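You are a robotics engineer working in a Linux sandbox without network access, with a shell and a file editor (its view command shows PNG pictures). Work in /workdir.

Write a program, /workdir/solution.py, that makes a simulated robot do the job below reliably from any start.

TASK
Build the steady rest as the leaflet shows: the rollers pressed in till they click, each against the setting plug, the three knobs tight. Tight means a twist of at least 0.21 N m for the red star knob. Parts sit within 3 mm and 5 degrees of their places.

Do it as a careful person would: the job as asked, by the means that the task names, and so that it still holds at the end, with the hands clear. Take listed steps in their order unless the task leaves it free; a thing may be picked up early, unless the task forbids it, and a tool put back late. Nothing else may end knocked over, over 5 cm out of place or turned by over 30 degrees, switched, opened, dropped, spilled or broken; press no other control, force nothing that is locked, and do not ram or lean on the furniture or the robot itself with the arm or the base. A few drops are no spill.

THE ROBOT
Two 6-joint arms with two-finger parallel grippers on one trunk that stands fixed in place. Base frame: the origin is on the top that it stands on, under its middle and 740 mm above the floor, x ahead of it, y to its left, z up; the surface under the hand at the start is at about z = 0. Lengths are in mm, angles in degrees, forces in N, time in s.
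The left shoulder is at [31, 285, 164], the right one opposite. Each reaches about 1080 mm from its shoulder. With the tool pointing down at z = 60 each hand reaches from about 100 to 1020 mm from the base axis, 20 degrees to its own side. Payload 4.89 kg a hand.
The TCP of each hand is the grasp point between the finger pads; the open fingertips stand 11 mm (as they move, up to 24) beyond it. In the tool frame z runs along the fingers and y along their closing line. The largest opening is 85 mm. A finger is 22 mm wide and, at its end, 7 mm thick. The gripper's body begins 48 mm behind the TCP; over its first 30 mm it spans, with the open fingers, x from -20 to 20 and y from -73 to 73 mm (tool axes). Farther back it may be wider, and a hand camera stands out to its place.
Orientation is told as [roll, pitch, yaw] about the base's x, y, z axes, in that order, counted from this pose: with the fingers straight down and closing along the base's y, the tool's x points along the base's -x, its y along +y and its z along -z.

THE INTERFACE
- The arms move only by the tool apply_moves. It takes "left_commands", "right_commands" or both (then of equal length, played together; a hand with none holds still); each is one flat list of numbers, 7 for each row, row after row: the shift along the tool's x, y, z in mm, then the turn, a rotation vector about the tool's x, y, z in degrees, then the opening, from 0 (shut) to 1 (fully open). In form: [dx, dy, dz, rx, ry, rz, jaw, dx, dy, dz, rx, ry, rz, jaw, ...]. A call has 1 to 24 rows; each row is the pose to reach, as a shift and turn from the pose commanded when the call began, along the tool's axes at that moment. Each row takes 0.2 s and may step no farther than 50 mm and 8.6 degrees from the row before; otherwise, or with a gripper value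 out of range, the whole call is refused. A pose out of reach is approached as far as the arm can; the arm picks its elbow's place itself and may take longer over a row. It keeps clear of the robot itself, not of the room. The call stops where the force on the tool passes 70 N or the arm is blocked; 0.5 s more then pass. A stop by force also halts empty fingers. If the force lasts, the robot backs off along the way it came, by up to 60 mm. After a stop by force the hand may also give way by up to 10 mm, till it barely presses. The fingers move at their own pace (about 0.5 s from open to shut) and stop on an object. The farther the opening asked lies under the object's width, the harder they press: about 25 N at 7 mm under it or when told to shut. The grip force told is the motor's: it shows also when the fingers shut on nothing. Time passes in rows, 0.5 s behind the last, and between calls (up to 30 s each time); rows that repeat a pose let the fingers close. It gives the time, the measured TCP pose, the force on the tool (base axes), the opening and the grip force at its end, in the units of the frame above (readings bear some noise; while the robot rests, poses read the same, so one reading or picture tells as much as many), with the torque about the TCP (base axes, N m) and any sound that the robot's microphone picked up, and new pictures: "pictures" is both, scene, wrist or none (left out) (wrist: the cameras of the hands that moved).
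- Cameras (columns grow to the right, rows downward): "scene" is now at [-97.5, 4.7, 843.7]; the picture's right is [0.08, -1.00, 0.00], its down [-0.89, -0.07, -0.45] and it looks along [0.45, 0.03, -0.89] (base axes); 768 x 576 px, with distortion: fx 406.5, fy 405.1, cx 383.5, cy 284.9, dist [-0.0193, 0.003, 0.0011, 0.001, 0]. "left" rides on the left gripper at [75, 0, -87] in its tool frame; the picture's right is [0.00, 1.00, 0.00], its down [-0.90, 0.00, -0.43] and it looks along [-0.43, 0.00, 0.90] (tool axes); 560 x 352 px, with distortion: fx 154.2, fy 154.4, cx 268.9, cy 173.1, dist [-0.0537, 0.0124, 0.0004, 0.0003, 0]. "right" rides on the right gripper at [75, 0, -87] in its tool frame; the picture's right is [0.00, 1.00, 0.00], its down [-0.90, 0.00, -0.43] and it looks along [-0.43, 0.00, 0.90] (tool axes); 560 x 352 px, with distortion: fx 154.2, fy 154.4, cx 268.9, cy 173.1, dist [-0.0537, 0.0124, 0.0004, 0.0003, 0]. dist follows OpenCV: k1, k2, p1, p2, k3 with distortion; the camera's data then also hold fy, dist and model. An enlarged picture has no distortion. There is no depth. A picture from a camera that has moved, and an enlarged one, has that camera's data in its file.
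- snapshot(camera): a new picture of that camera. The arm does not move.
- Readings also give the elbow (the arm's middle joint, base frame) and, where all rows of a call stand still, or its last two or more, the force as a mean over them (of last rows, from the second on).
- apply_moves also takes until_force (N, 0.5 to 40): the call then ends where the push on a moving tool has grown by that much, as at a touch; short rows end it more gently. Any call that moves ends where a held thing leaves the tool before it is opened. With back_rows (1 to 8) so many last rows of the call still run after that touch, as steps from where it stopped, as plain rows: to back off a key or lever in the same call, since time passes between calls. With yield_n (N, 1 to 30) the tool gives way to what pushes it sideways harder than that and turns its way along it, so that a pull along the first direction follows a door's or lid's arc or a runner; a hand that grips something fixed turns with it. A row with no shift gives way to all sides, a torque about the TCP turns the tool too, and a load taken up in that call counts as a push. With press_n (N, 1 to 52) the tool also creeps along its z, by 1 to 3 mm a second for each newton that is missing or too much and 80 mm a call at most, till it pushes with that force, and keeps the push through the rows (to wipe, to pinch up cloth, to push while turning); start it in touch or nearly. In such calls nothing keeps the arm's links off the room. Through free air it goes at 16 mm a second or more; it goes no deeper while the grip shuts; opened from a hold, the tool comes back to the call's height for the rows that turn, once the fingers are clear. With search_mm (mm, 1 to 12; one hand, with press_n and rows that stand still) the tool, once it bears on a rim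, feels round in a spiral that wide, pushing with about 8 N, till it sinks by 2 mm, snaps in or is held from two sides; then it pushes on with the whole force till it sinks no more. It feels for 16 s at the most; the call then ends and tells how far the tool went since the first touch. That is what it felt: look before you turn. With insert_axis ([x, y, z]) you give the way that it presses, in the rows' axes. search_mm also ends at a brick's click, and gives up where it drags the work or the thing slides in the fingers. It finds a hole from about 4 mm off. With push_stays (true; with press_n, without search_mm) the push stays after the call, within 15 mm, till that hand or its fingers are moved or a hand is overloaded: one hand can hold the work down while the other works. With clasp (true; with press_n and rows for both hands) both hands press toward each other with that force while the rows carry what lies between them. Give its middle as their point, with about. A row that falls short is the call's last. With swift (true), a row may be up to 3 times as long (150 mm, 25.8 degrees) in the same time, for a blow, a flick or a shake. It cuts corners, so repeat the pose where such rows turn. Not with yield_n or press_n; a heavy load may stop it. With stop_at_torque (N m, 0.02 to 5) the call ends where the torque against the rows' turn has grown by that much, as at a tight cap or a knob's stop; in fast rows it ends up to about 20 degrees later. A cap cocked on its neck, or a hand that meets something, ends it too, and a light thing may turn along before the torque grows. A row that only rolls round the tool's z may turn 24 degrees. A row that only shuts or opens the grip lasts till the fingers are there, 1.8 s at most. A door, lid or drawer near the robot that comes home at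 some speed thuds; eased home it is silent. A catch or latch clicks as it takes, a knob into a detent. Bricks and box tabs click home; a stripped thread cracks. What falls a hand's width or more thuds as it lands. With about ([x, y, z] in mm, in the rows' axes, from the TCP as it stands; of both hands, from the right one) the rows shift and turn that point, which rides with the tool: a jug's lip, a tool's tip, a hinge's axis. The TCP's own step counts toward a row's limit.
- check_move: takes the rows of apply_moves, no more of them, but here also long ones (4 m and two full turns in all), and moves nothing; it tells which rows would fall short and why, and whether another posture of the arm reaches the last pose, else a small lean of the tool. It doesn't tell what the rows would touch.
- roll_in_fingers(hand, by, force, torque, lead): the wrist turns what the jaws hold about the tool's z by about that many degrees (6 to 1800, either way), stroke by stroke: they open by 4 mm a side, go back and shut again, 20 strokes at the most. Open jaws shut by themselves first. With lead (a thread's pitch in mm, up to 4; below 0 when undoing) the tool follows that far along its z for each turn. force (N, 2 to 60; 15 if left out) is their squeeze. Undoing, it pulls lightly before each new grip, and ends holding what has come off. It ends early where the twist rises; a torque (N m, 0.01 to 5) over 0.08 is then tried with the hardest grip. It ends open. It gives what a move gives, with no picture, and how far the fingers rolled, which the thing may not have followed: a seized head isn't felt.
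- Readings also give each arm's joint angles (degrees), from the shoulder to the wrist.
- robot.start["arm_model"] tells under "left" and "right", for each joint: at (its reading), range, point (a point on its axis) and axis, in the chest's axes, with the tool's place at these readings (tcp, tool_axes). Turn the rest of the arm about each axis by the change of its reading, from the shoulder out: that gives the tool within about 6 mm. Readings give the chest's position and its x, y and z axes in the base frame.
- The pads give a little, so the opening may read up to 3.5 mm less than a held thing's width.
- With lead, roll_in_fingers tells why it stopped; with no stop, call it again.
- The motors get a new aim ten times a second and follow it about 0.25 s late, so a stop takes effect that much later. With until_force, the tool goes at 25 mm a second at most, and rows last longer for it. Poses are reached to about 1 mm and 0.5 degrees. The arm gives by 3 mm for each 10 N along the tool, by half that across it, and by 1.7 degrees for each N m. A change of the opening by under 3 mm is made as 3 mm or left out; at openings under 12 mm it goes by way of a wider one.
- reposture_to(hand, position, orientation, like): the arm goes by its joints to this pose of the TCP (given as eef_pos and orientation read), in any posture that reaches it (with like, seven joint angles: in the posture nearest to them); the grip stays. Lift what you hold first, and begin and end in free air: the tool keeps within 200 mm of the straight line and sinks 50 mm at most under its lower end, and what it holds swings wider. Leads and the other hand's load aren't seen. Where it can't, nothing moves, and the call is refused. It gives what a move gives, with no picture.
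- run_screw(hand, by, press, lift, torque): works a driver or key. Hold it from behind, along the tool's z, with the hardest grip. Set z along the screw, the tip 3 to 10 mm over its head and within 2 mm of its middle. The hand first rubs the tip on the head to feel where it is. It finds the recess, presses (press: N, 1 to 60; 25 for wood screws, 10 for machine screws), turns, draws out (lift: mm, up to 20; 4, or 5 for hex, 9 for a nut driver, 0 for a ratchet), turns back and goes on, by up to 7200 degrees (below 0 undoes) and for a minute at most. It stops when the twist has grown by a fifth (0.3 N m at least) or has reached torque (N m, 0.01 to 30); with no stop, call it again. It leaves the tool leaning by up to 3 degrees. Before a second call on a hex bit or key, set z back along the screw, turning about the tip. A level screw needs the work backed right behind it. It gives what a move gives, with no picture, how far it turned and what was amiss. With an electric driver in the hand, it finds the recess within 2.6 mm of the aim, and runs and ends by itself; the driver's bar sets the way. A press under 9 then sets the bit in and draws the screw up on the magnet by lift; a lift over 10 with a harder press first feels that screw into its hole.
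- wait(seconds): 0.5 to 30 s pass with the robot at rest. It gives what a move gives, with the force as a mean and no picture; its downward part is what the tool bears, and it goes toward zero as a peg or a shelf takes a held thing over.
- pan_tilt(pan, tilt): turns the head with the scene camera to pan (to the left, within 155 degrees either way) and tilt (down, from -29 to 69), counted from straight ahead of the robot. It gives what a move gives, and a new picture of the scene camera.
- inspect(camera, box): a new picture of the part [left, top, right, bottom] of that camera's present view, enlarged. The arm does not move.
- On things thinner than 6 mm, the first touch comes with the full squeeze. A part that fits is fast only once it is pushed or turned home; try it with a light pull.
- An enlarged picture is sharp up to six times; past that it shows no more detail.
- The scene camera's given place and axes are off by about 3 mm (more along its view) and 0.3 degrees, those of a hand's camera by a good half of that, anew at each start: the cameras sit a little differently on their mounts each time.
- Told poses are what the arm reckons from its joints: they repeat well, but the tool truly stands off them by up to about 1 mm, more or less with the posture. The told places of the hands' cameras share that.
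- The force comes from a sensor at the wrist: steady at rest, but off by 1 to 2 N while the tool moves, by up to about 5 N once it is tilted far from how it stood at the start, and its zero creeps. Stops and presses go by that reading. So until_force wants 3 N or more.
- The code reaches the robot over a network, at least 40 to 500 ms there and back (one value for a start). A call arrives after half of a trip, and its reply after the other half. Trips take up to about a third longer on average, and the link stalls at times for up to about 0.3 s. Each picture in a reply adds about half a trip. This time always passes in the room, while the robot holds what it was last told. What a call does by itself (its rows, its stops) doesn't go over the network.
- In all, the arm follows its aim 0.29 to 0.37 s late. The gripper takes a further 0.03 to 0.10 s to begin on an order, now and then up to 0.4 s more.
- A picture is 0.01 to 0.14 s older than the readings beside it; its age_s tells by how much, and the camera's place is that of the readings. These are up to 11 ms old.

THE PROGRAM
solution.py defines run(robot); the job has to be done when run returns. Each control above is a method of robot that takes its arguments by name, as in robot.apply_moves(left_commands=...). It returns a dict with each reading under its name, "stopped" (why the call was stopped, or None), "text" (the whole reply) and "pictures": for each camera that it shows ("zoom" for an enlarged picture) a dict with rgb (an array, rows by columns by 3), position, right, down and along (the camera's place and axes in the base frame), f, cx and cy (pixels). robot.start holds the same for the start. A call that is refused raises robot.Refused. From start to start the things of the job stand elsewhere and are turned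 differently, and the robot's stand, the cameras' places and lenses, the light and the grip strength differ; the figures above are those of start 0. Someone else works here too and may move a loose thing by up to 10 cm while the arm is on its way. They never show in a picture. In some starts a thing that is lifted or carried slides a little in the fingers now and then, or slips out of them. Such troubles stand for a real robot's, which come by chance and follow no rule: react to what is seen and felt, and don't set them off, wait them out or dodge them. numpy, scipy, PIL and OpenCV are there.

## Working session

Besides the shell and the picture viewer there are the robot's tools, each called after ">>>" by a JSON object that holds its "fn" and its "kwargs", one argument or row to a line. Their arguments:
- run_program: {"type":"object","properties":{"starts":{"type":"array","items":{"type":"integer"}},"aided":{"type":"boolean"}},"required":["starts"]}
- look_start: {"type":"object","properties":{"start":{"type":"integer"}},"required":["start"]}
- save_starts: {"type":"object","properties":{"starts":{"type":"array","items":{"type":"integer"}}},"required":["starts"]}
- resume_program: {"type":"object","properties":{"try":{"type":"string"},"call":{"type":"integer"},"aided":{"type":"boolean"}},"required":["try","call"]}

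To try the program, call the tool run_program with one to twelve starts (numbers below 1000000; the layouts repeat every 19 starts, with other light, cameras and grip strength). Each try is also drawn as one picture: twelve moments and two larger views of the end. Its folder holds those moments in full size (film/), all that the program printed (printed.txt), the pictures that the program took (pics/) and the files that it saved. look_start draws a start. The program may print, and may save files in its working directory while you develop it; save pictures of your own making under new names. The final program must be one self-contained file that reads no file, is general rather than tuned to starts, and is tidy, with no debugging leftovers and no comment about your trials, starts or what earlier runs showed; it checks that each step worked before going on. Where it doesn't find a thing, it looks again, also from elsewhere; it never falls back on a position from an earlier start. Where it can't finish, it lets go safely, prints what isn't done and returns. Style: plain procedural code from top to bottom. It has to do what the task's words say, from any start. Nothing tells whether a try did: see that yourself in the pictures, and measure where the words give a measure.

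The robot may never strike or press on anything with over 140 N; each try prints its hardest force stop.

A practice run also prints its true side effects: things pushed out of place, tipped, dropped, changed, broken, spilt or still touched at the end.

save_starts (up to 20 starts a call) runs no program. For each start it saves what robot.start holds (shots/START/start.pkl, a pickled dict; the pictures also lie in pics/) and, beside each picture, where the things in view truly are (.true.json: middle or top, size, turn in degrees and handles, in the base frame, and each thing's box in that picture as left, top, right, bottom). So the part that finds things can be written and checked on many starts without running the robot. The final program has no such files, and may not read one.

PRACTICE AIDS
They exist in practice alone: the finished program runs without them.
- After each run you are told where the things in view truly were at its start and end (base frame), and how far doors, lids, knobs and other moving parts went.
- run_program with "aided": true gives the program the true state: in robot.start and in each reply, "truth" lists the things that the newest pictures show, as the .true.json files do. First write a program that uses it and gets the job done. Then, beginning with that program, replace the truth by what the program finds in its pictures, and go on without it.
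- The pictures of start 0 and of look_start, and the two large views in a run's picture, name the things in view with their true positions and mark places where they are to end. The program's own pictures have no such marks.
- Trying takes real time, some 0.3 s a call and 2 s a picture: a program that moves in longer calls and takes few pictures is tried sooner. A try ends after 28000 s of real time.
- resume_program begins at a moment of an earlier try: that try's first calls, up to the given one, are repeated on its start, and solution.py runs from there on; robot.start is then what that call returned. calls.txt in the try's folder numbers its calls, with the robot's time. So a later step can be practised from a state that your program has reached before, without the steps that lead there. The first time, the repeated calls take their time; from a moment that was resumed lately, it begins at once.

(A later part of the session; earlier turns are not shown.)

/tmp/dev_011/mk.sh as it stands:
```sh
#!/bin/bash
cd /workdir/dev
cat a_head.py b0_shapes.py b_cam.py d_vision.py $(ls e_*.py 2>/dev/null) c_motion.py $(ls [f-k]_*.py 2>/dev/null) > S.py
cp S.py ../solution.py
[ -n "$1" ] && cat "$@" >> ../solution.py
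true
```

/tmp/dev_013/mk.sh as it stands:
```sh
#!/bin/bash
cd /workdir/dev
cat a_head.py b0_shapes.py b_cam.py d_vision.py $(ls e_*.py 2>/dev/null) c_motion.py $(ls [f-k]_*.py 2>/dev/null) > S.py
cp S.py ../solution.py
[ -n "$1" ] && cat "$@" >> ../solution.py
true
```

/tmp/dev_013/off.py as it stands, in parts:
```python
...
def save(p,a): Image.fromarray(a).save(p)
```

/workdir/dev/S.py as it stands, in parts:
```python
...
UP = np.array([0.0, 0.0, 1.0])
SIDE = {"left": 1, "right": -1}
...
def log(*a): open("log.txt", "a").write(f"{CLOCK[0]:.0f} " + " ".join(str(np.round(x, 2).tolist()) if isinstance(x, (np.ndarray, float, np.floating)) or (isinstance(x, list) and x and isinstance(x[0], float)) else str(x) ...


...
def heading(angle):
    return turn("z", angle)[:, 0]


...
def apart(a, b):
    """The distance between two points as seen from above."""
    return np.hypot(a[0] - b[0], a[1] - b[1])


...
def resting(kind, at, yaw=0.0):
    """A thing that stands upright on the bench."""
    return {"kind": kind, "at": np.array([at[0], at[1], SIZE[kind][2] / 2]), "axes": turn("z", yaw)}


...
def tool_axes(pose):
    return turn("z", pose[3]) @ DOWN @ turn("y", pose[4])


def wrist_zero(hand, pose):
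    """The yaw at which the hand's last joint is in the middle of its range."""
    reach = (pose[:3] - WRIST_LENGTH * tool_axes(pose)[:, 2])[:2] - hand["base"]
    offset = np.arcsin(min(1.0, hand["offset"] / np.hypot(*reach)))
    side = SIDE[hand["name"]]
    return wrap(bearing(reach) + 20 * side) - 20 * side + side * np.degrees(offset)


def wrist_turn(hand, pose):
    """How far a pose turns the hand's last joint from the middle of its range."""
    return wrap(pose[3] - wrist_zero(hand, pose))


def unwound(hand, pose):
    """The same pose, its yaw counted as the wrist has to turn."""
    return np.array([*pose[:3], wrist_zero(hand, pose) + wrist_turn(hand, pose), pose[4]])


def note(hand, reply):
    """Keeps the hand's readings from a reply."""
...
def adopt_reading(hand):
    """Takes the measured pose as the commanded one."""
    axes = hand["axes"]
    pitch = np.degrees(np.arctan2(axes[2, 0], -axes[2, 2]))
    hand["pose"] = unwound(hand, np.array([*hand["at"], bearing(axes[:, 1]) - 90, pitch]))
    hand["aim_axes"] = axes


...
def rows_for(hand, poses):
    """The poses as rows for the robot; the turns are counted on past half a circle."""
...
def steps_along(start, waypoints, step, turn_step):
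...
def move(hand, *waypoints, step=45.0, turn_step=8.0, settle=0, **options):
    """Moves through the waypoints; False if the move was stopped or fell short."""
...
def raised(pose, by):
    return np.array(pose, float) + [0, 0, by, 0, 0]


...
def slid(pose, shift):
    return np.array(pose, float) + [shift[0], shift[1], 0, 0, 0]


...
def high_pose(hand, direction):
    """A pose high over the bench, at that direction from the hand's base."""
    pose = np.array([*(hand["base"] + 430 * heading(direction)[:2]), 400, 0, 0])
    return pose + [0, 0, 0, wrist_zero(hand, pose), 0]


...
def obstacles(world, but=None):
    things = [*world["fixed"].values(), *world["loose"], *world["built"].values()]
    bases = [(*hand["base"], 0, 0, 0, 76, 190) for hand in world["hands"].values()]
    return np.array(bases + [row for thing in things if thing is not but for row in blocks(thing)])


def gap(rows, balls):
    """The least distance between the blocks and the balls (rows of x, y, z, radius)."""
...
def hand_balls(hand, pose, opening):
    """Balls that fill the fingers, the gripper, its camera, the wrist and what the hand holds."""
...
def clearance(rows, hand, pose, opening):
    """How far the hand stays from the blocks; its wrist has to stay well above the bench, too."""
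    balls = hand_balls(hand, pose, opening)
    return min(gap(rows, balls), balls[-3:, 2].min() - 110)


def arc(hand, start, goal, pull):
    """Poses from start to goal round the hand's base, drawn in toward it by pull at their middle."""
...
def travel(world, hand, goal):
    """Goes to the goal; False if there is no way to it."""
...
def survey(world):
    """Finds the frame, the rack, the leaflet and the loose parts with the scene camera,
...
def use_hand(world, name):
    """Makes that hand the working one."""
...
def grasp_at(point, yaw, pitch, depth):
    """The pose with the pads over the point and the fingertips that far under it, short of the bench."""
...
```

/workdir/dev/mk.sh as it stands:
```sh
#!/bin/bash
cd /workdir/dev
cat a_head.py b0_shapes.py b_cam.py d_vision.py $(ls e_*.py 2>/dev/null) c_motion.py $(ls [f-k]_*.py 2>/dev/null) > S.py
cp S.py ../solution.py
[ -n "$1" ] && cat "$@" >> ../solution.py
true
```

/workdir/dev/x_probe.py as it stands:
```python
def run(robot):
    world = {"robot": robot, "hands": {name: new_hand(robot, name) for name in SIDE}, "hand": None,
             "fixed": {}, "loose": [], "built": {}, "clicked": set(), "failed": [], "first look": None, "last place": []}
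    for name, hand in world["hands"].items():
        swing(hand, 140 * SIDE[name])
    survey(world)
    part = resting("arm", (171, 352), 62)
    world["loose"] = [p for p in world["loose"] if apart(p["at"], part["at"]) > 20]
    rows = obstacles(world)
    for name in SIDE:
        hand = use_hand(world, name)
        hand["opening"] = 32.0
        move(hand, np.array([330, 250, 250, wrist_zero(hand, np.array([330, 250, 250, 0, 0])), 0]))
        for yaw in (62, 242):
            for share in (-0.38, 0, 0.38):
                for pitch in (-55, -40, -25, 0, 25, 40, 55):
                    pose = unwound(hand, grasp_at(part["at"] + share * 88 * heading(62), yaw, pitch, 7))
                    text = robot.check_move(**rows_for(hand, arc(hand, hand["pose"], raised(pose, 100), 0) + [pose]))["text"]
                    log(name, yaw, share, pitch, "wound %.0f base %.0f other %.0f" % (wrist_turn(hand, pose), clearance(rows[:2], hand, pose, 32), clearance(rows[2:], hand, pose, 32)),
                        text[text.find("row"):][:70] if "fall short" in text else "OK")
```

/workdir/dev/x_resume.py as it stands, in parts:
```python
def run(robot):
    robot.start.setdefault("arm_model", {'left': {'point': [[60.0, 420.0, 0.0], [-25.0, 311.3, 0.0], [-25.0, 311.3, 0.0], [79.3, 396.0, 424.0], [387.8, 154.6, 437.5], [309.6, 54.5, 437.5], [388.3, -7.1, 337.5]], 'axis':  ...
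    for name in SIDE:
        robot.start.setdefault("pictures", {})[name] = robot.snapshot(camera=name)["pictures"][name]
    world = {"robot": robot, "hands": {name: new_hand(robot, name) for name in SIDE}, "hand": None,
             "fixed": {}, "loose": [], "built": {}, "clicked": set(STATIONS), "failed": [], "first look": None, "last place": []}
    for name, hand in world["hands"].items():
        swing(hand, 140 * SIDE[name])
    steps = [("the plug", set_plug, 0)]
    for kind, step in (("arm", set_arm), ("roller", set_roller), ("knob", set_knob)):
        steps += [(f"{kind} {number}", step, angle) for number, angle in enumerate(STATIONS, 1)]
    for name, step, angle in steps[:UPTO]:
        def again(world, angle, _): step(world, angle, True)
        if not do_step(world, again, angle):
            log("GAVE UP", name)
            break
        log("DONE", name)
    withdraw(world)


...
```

>>> {"fn": "resume_program", "kwargs": {
  "try": "016_start0",
  "call": 219
}}

```text
start 0: the program ran to its end; ended at 3860 s after 1885 calls; force stops 0; side effects: none; picture: runs/017_start0/film.png
truly, at the start (base frame, mm): setting plug middle [169.0, -140.0, 26.0], turned -123.0 degrees; slotted arm middle [155.0, -50.0, 7.0], turned -14.0 degrees; slotted arm middle [367.0, 312.0, 7.0], turned 82.0 degrees; slotted arm middle [336.0, 226.0, 7.0], turned -169.0 degrees; bronze roller middle [399.0, -158.0, 12.0], turned -180.0 degrees; red star knob middle [281.0, -125.0, 12.0], turned -56.0 degrees; bronze roller middle [608.0, -177.0, 12.0], turned 46.0 degrees; red star knob middle [324.0, -205.0, 12.0], turned 5.0 degrees; bronze roller middle [417.0, -247.0, 12.0], turned 69.0 degrees; red star knob middle [311.0, -258.0,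 12.0], turned -140.0 degrees; leaflet middle [649.0, 110.0, 133.0], turned -87.0 degrees; brass clamp collar middle [380.0, -660.0, 7.0], turned -90.0 degrees
truly, at the end (base frame, mm): setting plug middle [360.0, 40.0, 44.0], turned -103.0 degrees; slotted arm middle [294.0, 40.0, 39.0], turned -180.0 degrees; slotted arm middle [407.0, 147.0, 17.0], turned -29.0 degrees; slotted arm middle [394.0, 98.0, 39.0], turned 60.0 degrees; bronze roller middle [399.0, -158.0, 12.0], turned -180.0 degrees; red star knob middle [281.0, -125.0, 12.0], turned -56.0 degrees; bronze roller middle [608.0, -177.0, 12.0], turned 46.0 degrees; red star knob middle [324.0, -205.0, 12.0], turned 5.0 degrees; bronze roller middle [417.0, -247.0, 12.0], turned 69.0 degrees; red star knob middle [311.0, -258.0, 12.0], turned -140.0 degrees
Setback: the arm can't be got at.
Setback: the arm can't be got at.
Setback: the arm can't be got at.
Setback: the arm can't be got at.
Setback: the arm can't be got at.
Setback: the arm can't be got at.
Setback: the arm can't be got at.
```

>>> {"fn": "resume_program", "kwargs": {
  "try": "016_start9",
  "call": 323
}}

```text
start 9: the program ran to its end; ended at 901 s after 180 calls; force stops 0; side effects: none; picture: runs/018_start9/film.png
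truly, at the start (base frame, mm): setting plug middle [162.0, -99.0, 26.0], turned 40.0 degrees; slotted arm middle [198.0, 52.0, 7.0], turned -97.0 degrees; slotted arm middle [187.0, 320.0, 7.0], turned 73.0 degrees; slotted arm middle [398.0, 313.0, 7.0], turned 56.0 degrees; bronze roller middle [541.0, -270.0, 12.0], turned 142.0 degrees; red star knob middle [297.0, -218.0, 12.0], turned -83.0 degrees; bronze roller middle [490.0, -267.0, 12.0], turned -153.0 degrees; red star knob middle [357.0, -189.0, 12.0], turned 164.0 degrees; bronze roller middle [561.0, -372.0, 12.0], turned 152.0 degrees; red star knob middle [232.0, -307.0, 12.0], turned 173.0 degrees; leaflet middle [650.0, 17.0, 133.0], turned -91.0 degrees; brass clamp collar middle [380.0, -710.0, 7.0], turned -90.0 degrees
truly, at the end (base frame, mm): setting plug middle [360.0, -10.0, 44.0], turned 3.0 degrees; slotted arm middle [392.0, 45.0, 39.0], turned 60.0 degrees; slotted arm middle [295.0, -10.0, 39.0], turned -180.0 degrees; slotted arm middle [393.0, -67.0, 39.0], turned -60.0 degrees; bronze roller middle [541.0, -270.0, 12.0], turned 142.0 degrees; red star knob middle [297.0, -218.0, 12.0], turned -83.0 degrees; bronze roller middle [490.0, -267.0, 12.0], turned -153.0 degrees; red star knob middle [357.0, -189.0, 12.0], turned 164.0 degrees; bronze roller middle [561.0, -372.0, 12.0], turned 152.0 degrees; red star knob middle [232.0, -307.0, 12.0], turned 173.0 degrees
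Setback: the arm slipped out of the fingers.
```

>>> {"fn": "resume_program", "kwargs": {
  "try": "016_start15",
  "call": 232
}}

```text
start 15: the program ran to its end; ended at 1170 s after 573 calls; force stops 0; side effects: none; picture: runs/019_start15/film.png
truly, at the start (base frame, mm): setting plug middle [290.0, 12.0, 26.0], turned -42.0 degrees; slotted arm middle [174.0, 189.0, 7.0], turned -64.0 degrees; slotted arm middle [466.0, 384.0, 7.0], turned -53.0 degrees; bronze roller middle [507.0, -68.0, 12.0], turned 171.0 degrees; red star knob middle [384.0, -16.0, 12.0], turned -69.0 degrees; bronze roller middle [409.0, -81.0, 11.0], turned -90.0 degrees; red star knob middle [188.0, 1.0, 12.0], turned 105.0 degrees; bronze roller middle [441.0, -231.0, 12.0], turned 112.0 degrees; red star knob middle [326.0, -77.0, 12.0], turned -85.0 degrees; leaflet middle [668.0, 150.0, 133.0], turned -90.0 degrees; brass clamp collar middle [380.0, -510.0, 7.0], turned -90.0 degrees; centre cone middle [280.0, -510.0, 20.0], turned -90.0 degrees
truly, at the end (base frame, mm): setting plug middle [360.0, 190.0, 44.0], turned -49.0 degrees; slotted arm middle [170.0, 364.0, 7.0], turned 55.0 degrees; slotted arm middle [392.0, 246.0, 39.0], turned 60.0 degrees; slotted arm middle [295.0, 190.0, 39.0], turned 180.0 degrees; bronze roller middle [507.0, -68.0, 12.0], turned 171.0 degrees; red star knob middle [384.0, -16.0, 12.0], turned -69.0 degrees; bronze roller middle [409.0, -81.0, 11.0], turned -90.0 degrees; red star knob middle [188.0, 1.0, 12.0], turned 105.0 degrees; bronze roller middle [441.0, -231.0, 12.0], turned 112.0 degrees; red star knob middle [326.0, -77.0, 12.0], turned -85.0 degrees
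Setback: the hand was stopped on its way.
Setback: the fingers came down on something by the arm.
Setback: the fingers came down on something by the arm.
Setback: the fingers came down on something by the arm.
Setback: the fingers came down on something by the arm.
Setback: the hand was stopped on its way.
Setback: the fingers came down on something by the arm.
```

```bash
cd /workdir/dev && grep -v "no route\|^[a-z]\|survey\|changes" ../runs/018_start9/log.txt | cut -c1-200 | sed -n 8,40p; echo; grep -v "no route\|^[a-z]\|survey\|changes" ../runs/019_start15/log.txt | cut -c1-200 | sed -n 12,60p
```

```text
629 STEP again 180
634   seat arm[296.0, -8.7, 39.0]y-180.0t0.0s0.16u0.14 [-2.56, -1.44, 0.0] | dz -1.06 tilt 0.75 u 0.15
640   ident arm[403.6, 124.3, 7.0]y-1.5t0.0s0.72u0.82 0.3799999952316284
676 calib left 0.78 [-1.83, -0.49] [-2.24, -0.53, 1.5, -0.02, -0.02, 0.0] [0.04, -0.04, -0.05, -0.05, 0.01, 0.1]
696   no grasp arm[403.5, 123.9, 7.0]y-1.5t0.0s0.72u0.82
711   nudge 60 [345.57, 125.4, 26.0, -1.51, 0.0] [62.93, -2.4, 0.5] [-0.6, 0.4, 0.8]
719   ident arm[187.0, 319.5, 7.0]y72.9t0.0s0.81u0.76 0.3499999940395355
719   grasp right [181.69, 302.33, 25.0, 72.87, 0.0]
730   take arm [181.69, 302.33, 25.0, 72.87, 0.0] [0.41, 0.37, -0.1] 22.0 [-0.8, -0.6, 1.2]
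737   held arm [-1.03, 0.25, 0.0] -0.0 0.92 | [-1.74, 0.31, 0.91] -0.46 0.9
750   insert arm [0.78, 0.95, 24.7] [0.98, 0.25, 0.2] [-0.3, 0.2, -1.2]
758   seat arm[294.6, -9.6, 39.0]y-179.9t0.0s0.92u0.88 [-1.09, -0.56, 0.0] | dz -0.56 tilt 0.4 u 0.88
758 DONE arm 2
758 STEP again 300
764   seat arm[387.7, -61.3, 39.0]y-59.8t0.0s0.19u0.19 [-7.47, -1.25, 0.0] | dz -0.9 tilt 0.98 u 0.21
770   ident arm[462.9, 122.6, 7.0]y-1.4t0.0s0.72u0.89 0.4300000071525574
791   grasp left [493.68, 121.83, 32.0, 28.65, 0.0]
801   take arm [493.68, 121.83, 32.0, 28.65, 0.0] [0.32, 0.87, 1.4] 31.2 [0.2, 6.7, 2.8]
805   ! None stopped in row 5 (left hand): the held thing left the tool; the commanded pose is now the measured one [471.0, 234.2, 38.4]
808 SETBACK the arm slipped out of the fingers
822 STEP again 300
847   seat arm[396.8, -77.5, 39.0]y-60.5t0.0s0.17u0.20 [11.07, -1.59, 0.0] | dz 0.39 tilt 1.22 u 0.2
853   ident arm[435.4, 223.8, 7.0]y22.8t0.0s0.71u0.69 0.33000001311302185
853   grasp right [418.76, 216.83, 25.0, 22.75, 0.0]
860   take arm [418.76, 216.83, 25.0, 22.75, 0.0] [1.34, 0.07, 0.4] 22.0 [-0.9, -0.1, 1.6]
866   held arm [-0.56, 0.1, -0.0] -0.0 0.82 | [-1.38, 0.1, 1.06] -0.62 0.81
879   insert arm [-0.5, 0.55, 24.6] [0.5, 0.35, 0.1] [0.0, 0.3, -1.0]
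887   seat arm[391.9, -66.4, 39.0]y-60.0t0.0s0.84u0.82 [-0.94, -0.2, 0.0] | dz -1.02 tilt 0.59 u 0.89
887 DONE arm 3

498   seat arm[390.0, 139.4, 39.0]y-60.1t0.0s0.18u0.18 [-7.2, 0.28, 0.0] | dz 0.24 tilt 1.05 u 0.17
512   ident arm[171.1, 352.7, 7.0]y61.8t0.0s0.58u0.85 0.4099999964237213
550 calib left 0.75 [0.28, -1.22] [-0.02, -1.49, 1.02, -0.11, 0.04, 0.0] [0.13, -0.07, -0.09, -0.04, -0.05, 0.11]
581   no grasp arm[170.4, 352.9, 7.0]y61.8t0.0s0.58u0.85
598   ! reach hed as far as the arm can: row 6 (row 6: the arm would meet the robot's body; short by 4.0 mm and 0.0 degrees)
598   nudge 30 [156.86, 295.09, 26.0, 76.77, 0.0] [2.24, 11.41, -0.8] [-0.1, -0.6, 0.0]
600   ! None stopped in row 8 (left hand): the arm was blocked (arm near the other arm); the commanded pose is now the measured one [208.9, 399.0, 144.7]
602 SETBACK the hand was stopped on its way
620 STEP again 300
646   seat arm[385.7, 143.0, 39.0]y-60.0t0.0s0.16u0.20 [-12.49, -1.6, 0.0] | dz -1.84 tilt 1.98 u 0.26
654   ident arm[173.5, 361.6, 7.0]y61.4t0.0s0.68u0.92 0.3400000035762787
678   grasp left [192.47, 383.48, 23.7, 31.36, 55.0]
689   ! reach ight_joint angles: [-158.1, -10.8, 0.0, 91.9, 81.1, 90.0, 0.1]
689 SETBACK the fingers came down on something by the arm
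692   ! reach ht_joint angles: [-158.1, -10.8, 0.0, 91.9, 81.1, 90.0, 0.1]
704 STEP again 300
730   seat arm[385.8, 143.3, 39.0]y-60.4t0.0s0.16u0.18 [-12.68, -1.4, 0.0] | dz -1.64 tilt 2.14 u 0.26
739   ident arm[173.2, 361.6, 7.0]y61.4t0.0s0.65u0.84 0.3499999940395355
763   grasp left [192.11, 383.48, 23.7, 31.35, 55.0]
776   ! reach ght_joint angles: [-158.2, -10.7, 0.0, 91.6, 80.8, 89.7, -0.2]
776 SETBACK the fingers came down on something by the arm
778   ! reach t_joint angles: [-158.2, -10.7, 0.0, 91.6, 80.8, 89.7, -0.2]
790 STEP again 300
816   seat arm[385.8, 143.3, 39.0]y-59.9t0.0s0.16u0.23 [-12.71, -1.42, 0.0] | dz -1.91 tilt 1.71 u 0.26
825   ident arm[173.3, 361.6, 7.0]y61.4t0.0s0.66u0.85 0.3499999940395355
849   grasp left [192.23, 383.4, 23.7, 31.37, 55.0]
863   ! reach ght_joint angles: [-158.2, -10.7, 0.0, 91.8, 81.0, 90.0, -0.1]
863 SETBACK the fingers came down on something by the arm
866   ! reach t_joint angles: [-158.2, -10.8, 0.0, 91.8, 81.0, 90.0, -0.1]
877 STEP again 300
904   seat arm[386.6, 141.8, 39.0]y-60.1t0.0s0.16u0.18 [-10.99, -1.43, 0.0] | dz -2.38 tilt 1.49 u 0.29
912   ident arm[173.4, 361.6, 7.0]y61.4t0.0s0.66u0.85 0.3499999940395355
936   grasp left [192.29, 383.47, 23.7, 31.37, 55.0]
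949   ! reach ight_joint angles: [-158.0, -10.8, 0.0, 91.9, 81.2, 90.1, 0.2]
949 SETBACK the fingers came down on something by the arm
952   ! reach ht_joint angles: [-158.0, -10.9, 0.0, 91.9, 81.2, 90.1, 0.2]
963 STEP again 300
989   seat arm[385.8, 143.4, 39.0]y-59.9t0.0s0.16u0.16 [-12.79, -1.28, 0.0] | dz -0.64 tilt 2.59 u 0.21
998   ident arm[173.6, 361.6, 7.0]y61.4t0.0s0.61u0.77 0.27000001072883606
1045   no grasp arm[173.6, 361.6, 7.0]y61.4t0.0s0.61u0.77
1065   ! reach arm can: row 10 (row 10: the arm would meet the robot's body; short by 5.0 mm and 0.0 degrees)
1065   nudge 30 [174.93, 303.97, 26.0, 91.36, 0.0] [-0.53, 22.13, -0.3] [0.0, -0.4, -0.2]
1067   ! None stopped in row 9 (left hand): the arm was blocked (arm near the other arm); the commanded pose is now the measured one [209.2, 413.2, 147.4]
1070 SETBACK the hand was stopped on its way
1087 STEP again 300
1113   seat arm[397.6, 122.6, 39.0]y-60.0t0.0s0.15u0.20 [11.14, -1.47, 0.0] | dz -2.0 tilt 1.99 u 0.28
1122   ident arm[170.7, 364.7, 7.0]y54.3t0.0s0.64u0.81 0.3700000047683716
1145   grasp left [192.2, 384.03, 23.7, 24.33, 55.0]
1155   ! reach ight_joint angles: [-157.9, -10.8, 0.0, 91.9, 81.3, 90.1, 0.0]
```

```bash
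cd /workdir && ls runs/019_start15/film | head -20; python -c "
from PIL import Image
im=Image.open('runs/019_start15/film.png'); print(im.size)"
```

```text
00_0s.png
01_54s.png
02_100s.png
03_161s.png
04_232s.png
05_367s.png
06_464s.png
07_689s.png
08_788s.png
09_879s.png
10_1073s.png
11_1170s.png
(1280, 1000)
```

```bash
cd /workdir && python -c "
from PIL import Image
a=Image.open('runs/019_start15/film/07_689s.png'); b=Image.open('runs/019_start15/film/10_1073s.png'); print(a.size)
c=Image.new('RGB',(a.width*2,a.height)); c.paste(a,(0,0)); c.paste(b,(a.width,0)); c.save('view/a.png')"; grep -n "689   ! reach" -A8 runs/019_start15/log.txt | cut -c1-300; grep "^678\|^67[0-9]" runs/019_start15/log.txt | cut -c1-260 | sed 's/\[490[^]]*\]//' | awk 'NR%3==0' | head -24
```

```text
(640, 400)
121:689   ! reach ight_joint angles: [-158.1, -10.8, 0.0, 91.9, 81.1, 90.0, 0.1]
122-right_elbow: [137.0, -396.9, 581.1]
123-left joints allow a turn about the tool's z of: [0.0, 0.0]
124-chest position: [0.1, -0.1, 164.2]
125-chest axes: [[1.0, 0.0, 0.0], [0.0, 1.0, 0.0], [0.0, 0.0, 1.0]]
126-head pan, tilt: [0.1, 62.1]
127-stops so far: 1
128-689 SETBACK the fingers came down on something by the arm
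129-692   ! reach ht_joint angles: [-158.1, -10.8, 0.0, 91.9, 81.1, 90.0, 0.1]
678   no route  [170.64, 349.7, 23.7, 76.36, -55.0] 6 left hand would fall short: row 6, 7, 8, 9, 10, 11 (row 6: the arm would meet the robot's body; short by 19.0 mm and 3.0 degrees; no clear posture reaches the l
678   no route  [184.03, 368.03, 23.7, 31.36, 55.0] 5 left hand would fall short: row 9 (row 9: the arm would meet the robot's body; short by 12.0 mm and 0.0 degrees; another posture of the arm reaches the last pos
678   no route  [178.71, 367.06, 26.92, 46.36, 30.0] 5 left hand would fall short: row 5, 6, 7, 8, 9, 10 (row 5: the arm would meet the robot's body; short by 80.0 mm and 7.0 degrees; no clear posture reaches the la
678   no route  [173.71, 354.14, 26.92, 91.36, -30.0] 6 left hand would fall short: row 6, 7, 8, 9, 10, 11 (row 6: the arm would meet the robot's body; short by 26.0 mm and 4.0 degrees; no clear posture reaches the l
678   no route  [162.2, 334.25, 23.7, -103.64, 55.0] 7 left hand would fall short: row 7, 8, 10, 11 (row 7: the arm would meet the robot's body; short by 27.0 mm and 10.0 degrees; another posture of the arm reaches 
678   no route  [162.2, 334.25, 23.7, -103.64, 55.0] 7 left hand would fall short: row 7, 8, 9, 10, 11, 12 (row 7: the arm would meet the robot's body; short by 20.0 mm and 7.0 degrees; another posture of the arm re
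678   no route  [162.2, 334.25, 23.7, 76.36, -55.0] 6 left hand would fall short: row 6, 7, 8, 9, 10, 11 (row 6: the arm would meet the robot's body; short by 9.0 mm and 1.0 degrees; another posture of the arm reac
678   no route  [187.15, 382.51, 26.92, 46.36, 30.0] 5 left hand would fall short: row 5, 6, 7, 8, 9, 10 (row 5: the arm would meet the robot's body; short by 71.0 mm and 6.0 degrees; no clear posture reaches the la
```

View /workdir/view/a.png

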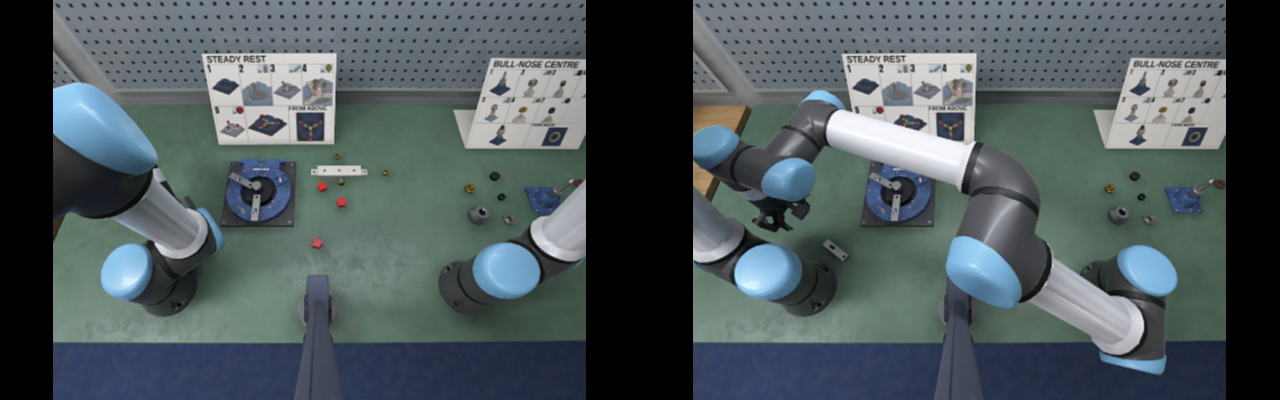

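```bash
cd /workdir/dev && python - <<'EOF'
t=open('x_resume.py').read()
i=t.index('    steps = [')
t=t[:i]+'''    survey(world)
    hand = use_hand(world, "left")
    hand["opening"] = 73.0
    def why(text):
        i = text.find("(row")
        return text[max(0, i - 40):i + 150].replace("\\n", " ") if i > 0 else "OK"
    for grasp in ([190.0, 375.0, 23.7, 31.4, 55.0], [160, 325, 23.7, -88, 55], [160, 325, 23.7, -103, 55], [190, 375, 23.7, 31.4, 65]):
        grasp = np.array(grasp, float)
        if not travel(world, hand, raised(grasp, 65)):
            log("no hover", grasp)
            continue
        grasp = unwound(hand, grasp)
        grasp[2] += 12
        log("long", grasp, why(robot.check_move(**rows_for(hand, [grasp]))["text"]))
        rows = steps_along(hand["pose"], [grasp], 5, 8)
        log("short", why(robot.check_move(**rows_for(hand, rows))["text"]))
        reply = robot.apply_moves(**rows_for(hand, rows), until_force=5)
        note(hand, reply)
        adopt_reading(hand)
        log("real", why(reply["text"]), hand["pose"], reply["left_joint angles"])
        move(hand, raised(hand["pose"], 50), step=10)
        travel(world, hand, high_pose(hand, 0))
'''
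open('x_probe.py','w').write(t)
EOF
./mk.sh x_probe.py
```

```text
(no output)
```

>>> {"fn": "resume_program", "kwargs": {
  "try": "016_start15",
  "call": 232
}}

```text
start 15: the program ran to its end; ended at 504 s after 44 calls; force stops 0; side effects: none; picture: runs/020_start15/film.png
truly, at the start (base frame, mm): setting plug middle [290.0, 12.0, 26.0], turned -42.0 degrees; slotted arm middle [174.0, 189.0, 7.0], turned -64.0 degrees; slotted arm middle [466.0, 384.0, 7.0], turned -53.0 degrees; bronze roller middle [507.0, -68.0, 12.0], turned 171.0 degrees; red star knob middle [384.0, -16.0, 12.0], turned -69.0 degrees; bronze roller middle [409.0, -81.0, 11.0], turned -90.0 degrees; red star knob middle [188.0, 1.0, 12.0], turned 105.0 degrees; bronze roller middle [441.0, -231.0, 12.0], turned 112.0 degrees; red star knob middle [326.0, -77.0, 12.0], turned -85.0 degrees; leaflet middle [668.0, 150.0, 133.0], turned -90.0 degrees; brass clamp collar middle [380.0, -510.0, 7.0], turned -90.0 degrees; centre cone middle [280.0, -510.0, 20.0], turned -90.0 degrees
truly, at the end (base frame, mm): setting plug middle [360.0, 190.0, 44.0], turned -49.0 degrees; slotted arm middle [170.0, 352.0, 7.0], turned 62.0 degrees; slotted arm middle [392.0, 246.0, 39.0], turned 60.0 degrees; slotted arm middle [295.0, 190.0, 39.0], turned 180.0 degrees; bronze roller middle [507.0, -68.0, 12.0], turned 171.0 degrees; red star knob middle [384.0, -16.0, 12.0], turned -69.0 degrees; bronze roller middle [409.0, -81.0, 11.0], turned -90.0 degrees; red star knob middle [188.0, 1.0, 12.0], turned 105.0 degrees; bronze roller middle [441.0, -231.0, 12.0], turned 112.0 degrees; red star knob middle [326.0, -77.0, 12.0], turned -85.0 degrees; leaflet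 middle [668.0, 150.0, 133.0], turned -90.0 degrees
```

```bash
cd /workdir/dev && grep -v "^[a-z]\|survey\|changes" ../runs/020_start15/log.txt | cut -c1-330
```

```text
469 calib left 0.75 [0.01, -1.13] [-0.02, -1.48, 1.05, -0.11, 0.04, 0.0] [-0.07, 0.14, -0.16, -0.08, 0.21, -0.06]
473 long [190.0, 375.0, 35.7, 31.4, 55.0] left hand would fall short: row 1 (row 1: the arm would meet the robot's body; short by 47.0 mm and 0.0 degrees; no clear posture reaches the last pose from here; it does with the tool
473 short ort: row 2, 3, 4, 5, 6, 7, 8, 9, 10, 11 (row 2: the arm would meet the robot's body; short by 3.0 mm and 0.0 degrees; no clear posture reaches the last pose from here; it does with the tool 
475 real approached as far as the arm can: row 2 (row 2: the arm would meet the robot's body; short by 3.0 mm and 0.0 degrees) right_eef_pos: [-269.2, -697.0, 399.7] right_orientation: [-0.1, -0.3, - [190.6, 375.0, 81.9, 31.46, 54.8] [-37.1, -7.6, 0.0, 143.6, 81.4, 94.6, -3.4]
476   ! reach r_force: 0.1
485 long [160.0, 325.0, 35.7, -88.0, 55.0] left hand would fall short: row 1 (row 1: the arm would meet the robot's body; short by 53.0 mm and 0.0 degrees; no clear posture reaches the last pose from here; it does with the tool
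485 short : row 1, 2, 3, 4, 5, 6, 7, 8, 9, 10, 11 (row 1: the arm would meet the robot's body; short by 5.0 mm and 0.0 degrees; no clear posture reaches the last pose from here; it does with the tool 
487 real approached as far as the arm can: row 1 (row 1: the arm would meet the robot's body; short by 5.0 mm and 0.0 degrees) right_eef_pos: [-269.2, -697.0, 399.7] right_orientation: [-0.1, -0.3, - [160.5, 325.2, 88.1, -88.06, 55.2] [44.6, -7.3, 0.0, 144.4, 90.9, 124.5, -28.3]
494   no route [490.12, 420.0, 399.98, 18.16, 0.0] [160.0, 325.0, 88.7, -103.0, 55.0] 7 left hand would fall short: row 7, 8 (row 7: the arm would meet the robot's body; short by 8.0 mm and 2.0 degrees; no clear posture reaches the last pose from h
494 no hover [160.0, 325.0, 23.7, -103.0, 55.0]
497 long [190.0, 375.0, 35.7, 31.4, 65.0] left hand would fall short: row 1 (row 1: the arm would meet the robot's body; short by 49.0 mm and 0.0 degrees; no clear posture reaches the last pose from here; it does with the tool
497 short ort: row 2, 3, 4, 5, 6, 7, 8, 9, 10, 11 (row 2: the arm would meet the robot's body; short by 5.0 mm and 0.0 degrees; no clear posture reaches the last pose from here; it does with the tool 
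499 real approached as far as the arm can: row 2 (row 2: the arm would meet the robot's body; short by 5.0 mm and 0.0 degrees) right_eef_pos: [-269.2, -697.0, 399.7] right_orientation: [-0.1, -0.3, - [190.3, 374.9, 83.8, 31.51, 65.0] [-36.7, 2.2, 0.0, 140.6, 77.9, 94.8, -2.2]
500   ! reach r_force: 0.1
```

```bash
cd /workdir/dev && grep "no route" ../runs/019_start15/log.txt | awk '$1>=512 && $1<=581' | sed 's/no route \[[^]]*\]//; s/hand would fall short: row [0-9, ]*//; s/no clear posture.*/NC/; s/another posture.*/AP/; s/the arm would meet//' | cut -c1-140 | awk '!s[$2 $3 $5 $6]++' | head -70
```

```text
550    [178.85, 361.82, 23.7, 46.77, 55.0] 5 left (row 4:  the robot's body; short by 52.0 mm and 15.0 degrees; NC
550    [167.63, 340.9, 23.7, 76.77, -55.0] 4 left (row 4:  the robot's body; short by 9.0 mm and 2.0 degrees; AP
550    [167.63, 340.9, 23.7, -103.23, 55.0] 6 left (row 6:  the robot's body; short by 6.0 mm and 5.0 degrees; AP
550    [175.58, 358.33, 26.92, 46.77, 30.0] 5 left (row 4:  the robot's body; short by 38.0 mm and 8.0 degrees; NC
550    [184.58, 379.19, 23.7, 61.77, 55.0] 4 left (row 3:  the robot's body; short by 41.0 mm and 10.0 degrees; NC
550    [170.67, 345.37, 26.92, 91.77, -30.0] 4 left (row 4:  the robot's body; short by 10.0 mm and 1.0 degrees; NC
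550    [156.3, 326.53, 23.7, 61.77, -55.0] 4 left (row 4:  the robot's body; short by 13.0 mm and 3.0 degrees; NC
550    [170.67, 345.37, 26.92, -88.23, 30.0] 6 left (row 6:  the robot's body; short by 4.0 mm and 3.0 degrees; NC
550    [156.3, 326.53, 23.7, -118.23, 55.0] 7 left (row 7:  the robot's body; short by 9.0 mm and 8.0 degrees; NC
550    [175.95, 356.41, 23.7, 76.77, -55.0] 4 left (row 4:  the robot's body; short by 14.0 mm and 3.0 degrees; NC
550    [162.35, 329.86, 26.92, 91.77, -30.0] 4 left (row 5:  the robot's body; short by 17.0 mm and 0.0 degrees; AP
550    [170.53, 346.31, 23.7, 46.77, 55.0] 5 left (row 4:  the robot's body; short by 60.0 mm and 18.0 degrees; NC
550    [175.95, 356.41, 23.7, -103.23, 55.0] 6 left (row 6:  the robot's body; short by 10.0 mm and 8.0 degrees; NC
550    [183.9, 373.83, 26.92, 46.77, 30.0] 5 left (row 4:  the robot's body; short by 22.0 mm and 5.0 degrees; NC
550    [162.35, 329.86, 26.92, -88.23, 30.0] 6 left (row 7:  the robot's body; short by 17.0 mm and 1.0 degrees; AP
550    [189.21, 374.84, 23.7, 31.77, 55.0] 5 left (row 9:  the robot's body; short by 4.0 mm and 0.0 degrees; AP
550    [162.49, 325.07, 23.7, -88.23, 55.0] 6 left (row 7:  the robot's body; short by 22.0 mm and 1.0 degrees; AP
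550    [168.49, 341.3, 26.92, 31.77, 30.0] 5 left (row 4:  the robot's body; short by 21.0 mm and 6.0 degrees; NC
550    [162.11, 337.36, 24.5, 91.77, 0.0] 4 left (row 4:  the robot's body; short by 85.0 mm and 0.0 degrees; NC
550    [179.0, 360.87, 26.92, 91.77, -30.0] 4 left (row 4:  the robot's body; short by 23.0 mm and 3.0 degrees; NC
550    [179.0, 360.87, 26.92, -88.23, 30.0] 6 left (row 6:  the robot's body; short by 11.0 mm and 8.0 degrees; NC
550    [185.01, 380.0, 24.5, 211.77, 0.0] 5 left (row 4:  the robot's body; short by 13.0 mm and 6.0 degrees; NC
581    [168.72, 345.56, 26.92, 76.77, -30.0] 12 right (row 12:  the robot's body; short by 15.0 mm and 1.0 degrees; NC
581    [160.4, 330.06, 26.92, 76.77, -30.0] 12 right (row 12:  the robot's body; short by 9.0 mm and 1.0 degrees; AP
```

```bash
cd /workdir/dev && python - <<'EOF'
t=open('x_resume.py').read()
i=t.index('    steps = [')
t=t[:i]+'''    survey(world)
    part = resting("arm", (170.5, 352.5), 62)
    world["loose"] = [p for p in world["loose"] if apart(p["at"], part["at"]) > 20]
    rows = obstacles(world)
    for name in SIDE:
        hand = use_hand(world, name)
        hand["opening"] = 45.0
        move(hand, np.array([330, 250, 200, wrist_zero(hand, np.array([330, 250, 200, 0, 0])), 0]))
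        for yaw, share, pitch in product([a + b for a in (62, 242) for b in (-45, -30, -15, 0, 15, 30, 45)], (-0.45, -0.3, 0.3, 0.45), (-42, -30, -15, 0, 15, 30, 42, 55, 62)):
            pose = unwound(hand, grasp_at(part["at"] + share * 88 * heading(62), yaw, pitch, 7))
            if abs(wrist_turn(hand, pose)) > 172 or hand_balls(hand, pose, 45)[-3:, 2].min() < 80:
                continue
            if "fall short" in robot.check_move(**rows_for(hand, arc(hand, hand["pose"], raised(pose, 10), 0) + [pose]))["text"]:
                continue
            out = []
            for way in (UP, -tool_axes(pose)[:, 2]):
                line = [pose + [*(way * d), 0, 0] for d in range(70, -1, -10)]
                around = [slid(pose, 10 * heading(a)) for a in range(0, 360, 90)]
                for extra in ([], around):
                    out.append("fall short" not in robot.check_move(**rows_for(hand, arc(hand, hand["pose"], line[0], 0) + line + extra))["text"])
            log(name, yaw, share, pitch, "wound %.0f base %.0f other %.0f" % (wrist_turn(hand, pose), gap(rows[:2], hand_balls(hand, pose, 45)), clearance(rows[2:], hand, pose, 45)), "".join("X" if o else "." for o in out))
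'''
open('x_probe.py','w').write(t)
EOF
./mk.sh x_probe.py
```

```text
(no output)
```

>>> {"fn": "resume_program", "kwargs": {
  "try": "016_start15",
  "call": 232
}}

```text
start 15: the program ran to its end; ended at 816 s after 1422 calls; force stops 0; side effects: none; picture: runs/021_start15/film.png
truly, at the start (base frame, mm): setting plug middle [290.0, 12.0, 26.0], turned -42.0 degrees; slotted arm middle [174.0, 189.0, 7.0], turned -64.0 degrees; slotted arm middle [466.0, 384.0, 7.0], turned -53.0 degrees; bronze roller middle [507.0, -68.0, 12.0], turned 171.0 degrees; red star knob middle [384.0, -16.0, 12.0], turned -69.0 degrees; bronze roller middle [409.0, -81.0, 11.0], turned -90.0 degrees; red star knob middle [188.0, 1.0, 12.0], turned 105.0 degrees; bronze roller middle [441.0, -231.0, 12.0], turned 112.0 degrees; red star knob middle [326.0, -77.0, 12.0], turned -85.0 degrees; leaflet middle [668.0, 150.0, 133.0], turned -90.0 degrees; brass clamp collar middle [380.0, -510.0, 7.0], turned -90.0 degrees; centre cone middle [280.0, -510.0, 20.0], turned -90.0 degrees
truly, at the end (base frame, mm): setting plug middle [360.0, 190.0, 44.0], turned -49.0 degrees; slotted arm middle [170.0, 352.0, 7.0], turned 62.0 degrees; slotted arm middle [392.0, 246.0, 39.0], turned 60.0 degrees; slotted arm middle [295.0, 190.0, 39.0], turned 180.0 degrees; bronze roller middle [507.0, -68.0, 12.0], turned 171.0 degrees; red star knob middle [384.0, -16.0, 12.0], turned -69.0 degrees; bronze roller middle [409.0, -81.0, 11.0], turned -90.0 degrees; red star knob middle [188.0, 1.0, 12.0], turned 105.0 degrees; bronze roller middle [441.0, -231.0, 12.0], turned 112.0 degrees; red star knob middle [326.0, -77.0, 12.0], turned -85.0 degrees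; leaflet middle [668.0, 150.0, 133.0], turned -90.0 degrees
```

```bash
cd /workdir/dev && grep " wound " ../runs/021_start15/log.txt | cut -d' ' -f2- | sed 's/wound //; s/base //; s/other //' | paste - - | column -t | cut -c1-150 | head -70
```

```text
bash: column: command not found
```

```bash
cd /workdir/dev && grep " wound " ../runs/021_start15/log.txt | cut -d' ' -f2- | sed 's/wound /w/; s/base /b/; s/other /o/' | paste - - - | cut -c1-150 | head -60
```

```text
left 17 -0.45 55 w-2 b31 o31 ..X.	left 17 -0.45 62 w-2 b31 o21 ..XX	left 17 -0.3 55 w-4 b28 o29 ..X.
left 17 -0.3 62 w-4 b28 o20 ..XX	left 17 0.3 42 w-12 b30 o42 X.X.	left 17 0.3 55 w-11 b30 o36 XXXX
left 17 0.3 62 w-10 b31 o25 XXXX	left 17 0.45 42 w-14 b34 o48 XXXX	left 17 0.45 55 w-12 b35 o44 XXXX
left 17 0.45 62 w-11 b35 o25 XXXX	left 32 0.3 55 w-6 b26 o46 XXXX	left 32 0.3 62 w-6 b26 o25 XXXX
left 32 0.45 55 w-7 b30 o51 XXXX	left 32 0.45 62 w-7 b30 o25 XXXX	left 47 0.3 62 w-3 b24 o25 ..X.
left 47 0.45 55 w-4 b27 o51 ..X.	left 47 0.45 62 w-4 b27 o25 ..XX	left 77 -0.45 -42 w126 b32 o62 XXXX
left 92 -0.45 -42 w135 b36 o54 XXXX	left 92 -0.45 -30 w127 b25 o57 X.X.	left 92 -0.3 -42 w132 b30 o48 XXXX
left 107 -0.45 -42 w142 b41 o25 XXXX	left 107 -0.45 -30 w136 b37 o38 XXXX	left 107 -0.3 -42 w140 b35 o18 XXXX
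left 107 -0.3 -30 w132 b30 o33 XXXX	left 107 0.3 -42 w127 b25 o9 X.X.	left 107 0.45 -42 w124 b25 o10 X.X.
left 197 0.3 -42 w168 b30 o42 XXXX	left 197 0.3 -30 w165 b30 o47 ..X.	left 197 0.45 -42 w166 b34 o48 XXXX
left 197 0.45 -30 w164 b34 o52 XXXX	left 212 0.45 -42 w171 b29 o56 XXXX	left 242 -0.45 55 w-55 b31 o51 ..X.
left 242 -0.45 62 w-52 b31 o25 ....	left 257 -0.45 42 w-54 b32 o62 XXXX	left 257 -0.45 55 w-47 b32 o51 XXXX
left 257 -0.45 62 w-45 b33 o25 XXXX	left 257 -0.3 42 w-57 b23 o56 ..X.	left 257 -0.3 55 w-50 b28 o51 ..XX
left 257 -0.3 62 w-47 b28 o25 ..XX	left 272 -0.45 30 w-53 b18 o57 X.X.	left 272 -0.45 42 w-45 b36 o54 XXXX
left 272 -0.45 55 w-40 b36 o47 XXXX	left 272 -0.45 62 w-38 b37 o25 XXXX	left 272 -0.3 42 w-48 b30 o48 XXXX
left 272 -0.3 55 w-42 b31 o43 XXXX	left 272 -0.3 62 w-40 b31 o25 XXXX	left 272 0.3 62 w-51 b24 o22 ..X.
left 287 -0.45 30 w-44 b22 o52 XXXX	left 287 -0.45 42 w-38 b41 o48 XXXX	left 287 -0.45 55 w-33 b42 o37 XXXX
left 287 -0.45 62 w-32 b42 o25 XXXX	left 287 -0.3 30 w-48 b16 o48 XXXX	left 287 -0.3 42 w-40 b35 o43 XXXX
left 287 -0.3 55 w-36 b36 o34 XXXX	left 287 -0.3 62 w-34 b36 o25 XXXX	left 287 0.3 42 w-53 b25 o45 X.X.
left 287 0.3 55 w-46 b26 o29 XXXX	left 287 0.3 62 w-44 b26 o20 XXXX	left 287 0.45 42 w-56 b25 o51 X.X.
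left 287 0.45 55 w-49 b27 o33 XXXX	left 287 0.45 62 w-46 b28 o22 XXXX	right 17 -0.45 30 w-48 b13 o59 X.X.
right 17 -0.45 42 w-46 b29 o49 XXXX	right 17 -0.45 55 w-44 b31 o31 XXXX	right 17 -0.45 62 w-43 b31 o21 XX..
right 17 -0.3 30 w-48 b10 o54 XXXX	right 17 -0.3 42 w-46 b27 o45 XXXX	right 17 -0.3 55 w-44 b28 o29 XX..
right 17 -0.3 62 w-43 b28 o20 XX..	right 17 0.3 30 w-48 b11 o47 XXXX	right 17 0.3 42 w-46 b30 o42 XX..
right 17 0.45 30 w-48 b15 o52 XXXX	right 17 0.45 42 w-46 b34 o48 ....	right 32 0.45 30 w-34 b12 o57 ....
right 62 -0.45 -42 w-14 b27 o28 ....	right 77 -0.45 -42 w6 b32 o28 XXXX	right 77 -0.45 -30 w5 b32 o63 X.X.
right 92 -0.45 -42 w25 b36 o31 XXXX	right 92 -0.45 -30 w23 b36 o57 XXXX	right 92 -0.45 -15 w21 b33 o59 XXXX
right 92 -0.3 -42 w25 b30 o31 XXXX	right 92 -0.3 -30 w24 b30 o51 XXXX	right 107 -0.45 -42 w44 b41 o25 XXXX
right 107 -0.45 -30 w41 b41 o38 XXXX	right 107 -0.45 -15 w38 b41 o57 XXXX	right 107 -0.45 0 w34 b16 o61 X.X.
right 107 -0.3 -42 w44 b35 o18 XXXX	right 107 -0.3 -30 w41 b35 o33 XXXX	right 107 -0.3 -15 w38 b35 o53 XXXX
right 107 -0.3 0 w35 b12 o59 X.X.	right 107 0.3 -42 w44 b25 o9 X.X.	right 107 0.45 -42 w44 b27 o10 X.X.
right 107 0.45 -30 w42 b25 o33 X.X.	right 197 -0.45 -42 w134 b30 o20 XXXX	right 197 -0.45 -30 w132 b25 o42 X.X.
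right 197 -0.3 -42 w134 b27 o27 XXXX	right 197 -0.3 -30 w132 b25 o46 XXXX	right 197 0.3 -42 w134 b30 o42 XX..
right 197 0.3 -30 w132 b30 o47 XXXX	right 197 0.3 -15 w129 b28 o53 X.X.	right 197 0.45 -42 w134 b34 o48 ....
right 197 0.45 -30 w132 b34 o52 XXXX	right 197 0.45 -15 w129 b34 o56 XXXX	right 212 0.45 -30 w146 b29 o57 ....
right 272 -0.45 15 w-159 b-9 o59 X.X.	right 272 -0.45 30 w-157 b18 o57 XXXX	right 272 -0.45 42 w-155 b36 o31 XXXX
right 272 -0.45 55 w-153 b36 o-27 XXXX	right 272 -0.3 30 w-156 b12 o51 XXXX	right 272 -0.3 42 w-155 b30 o31 XXXX
right 272 -0.3 55 w-153 b31 o-27 XXXX	right 287 -0.45 30 w-139 b22 o52 XXXX	right 287 -0.45 42 w-136 b41 o40 XXXX
right 287 -0.45 55 w-133 b42 o-19 XXXX	right 287 -0.3 30 w-139 b16 o48 XXXX	right 287 -0.3 42 w-136 b35 o40 XXXX
right 287 -0.3 55 w-133 b36 o-19 XXXX	right 287 0.3 42 w-136 b25 o40 X.X.	right 287 0.3 55 w-133 b26 o-19 XXXX
right 287 0.45 30 w-138 b10 o61 X.X.	right 287 0.45 42 w-136 b27 o40 X.X.	right 287 0.45 55 w-133 b27 o-19 XXXX
```

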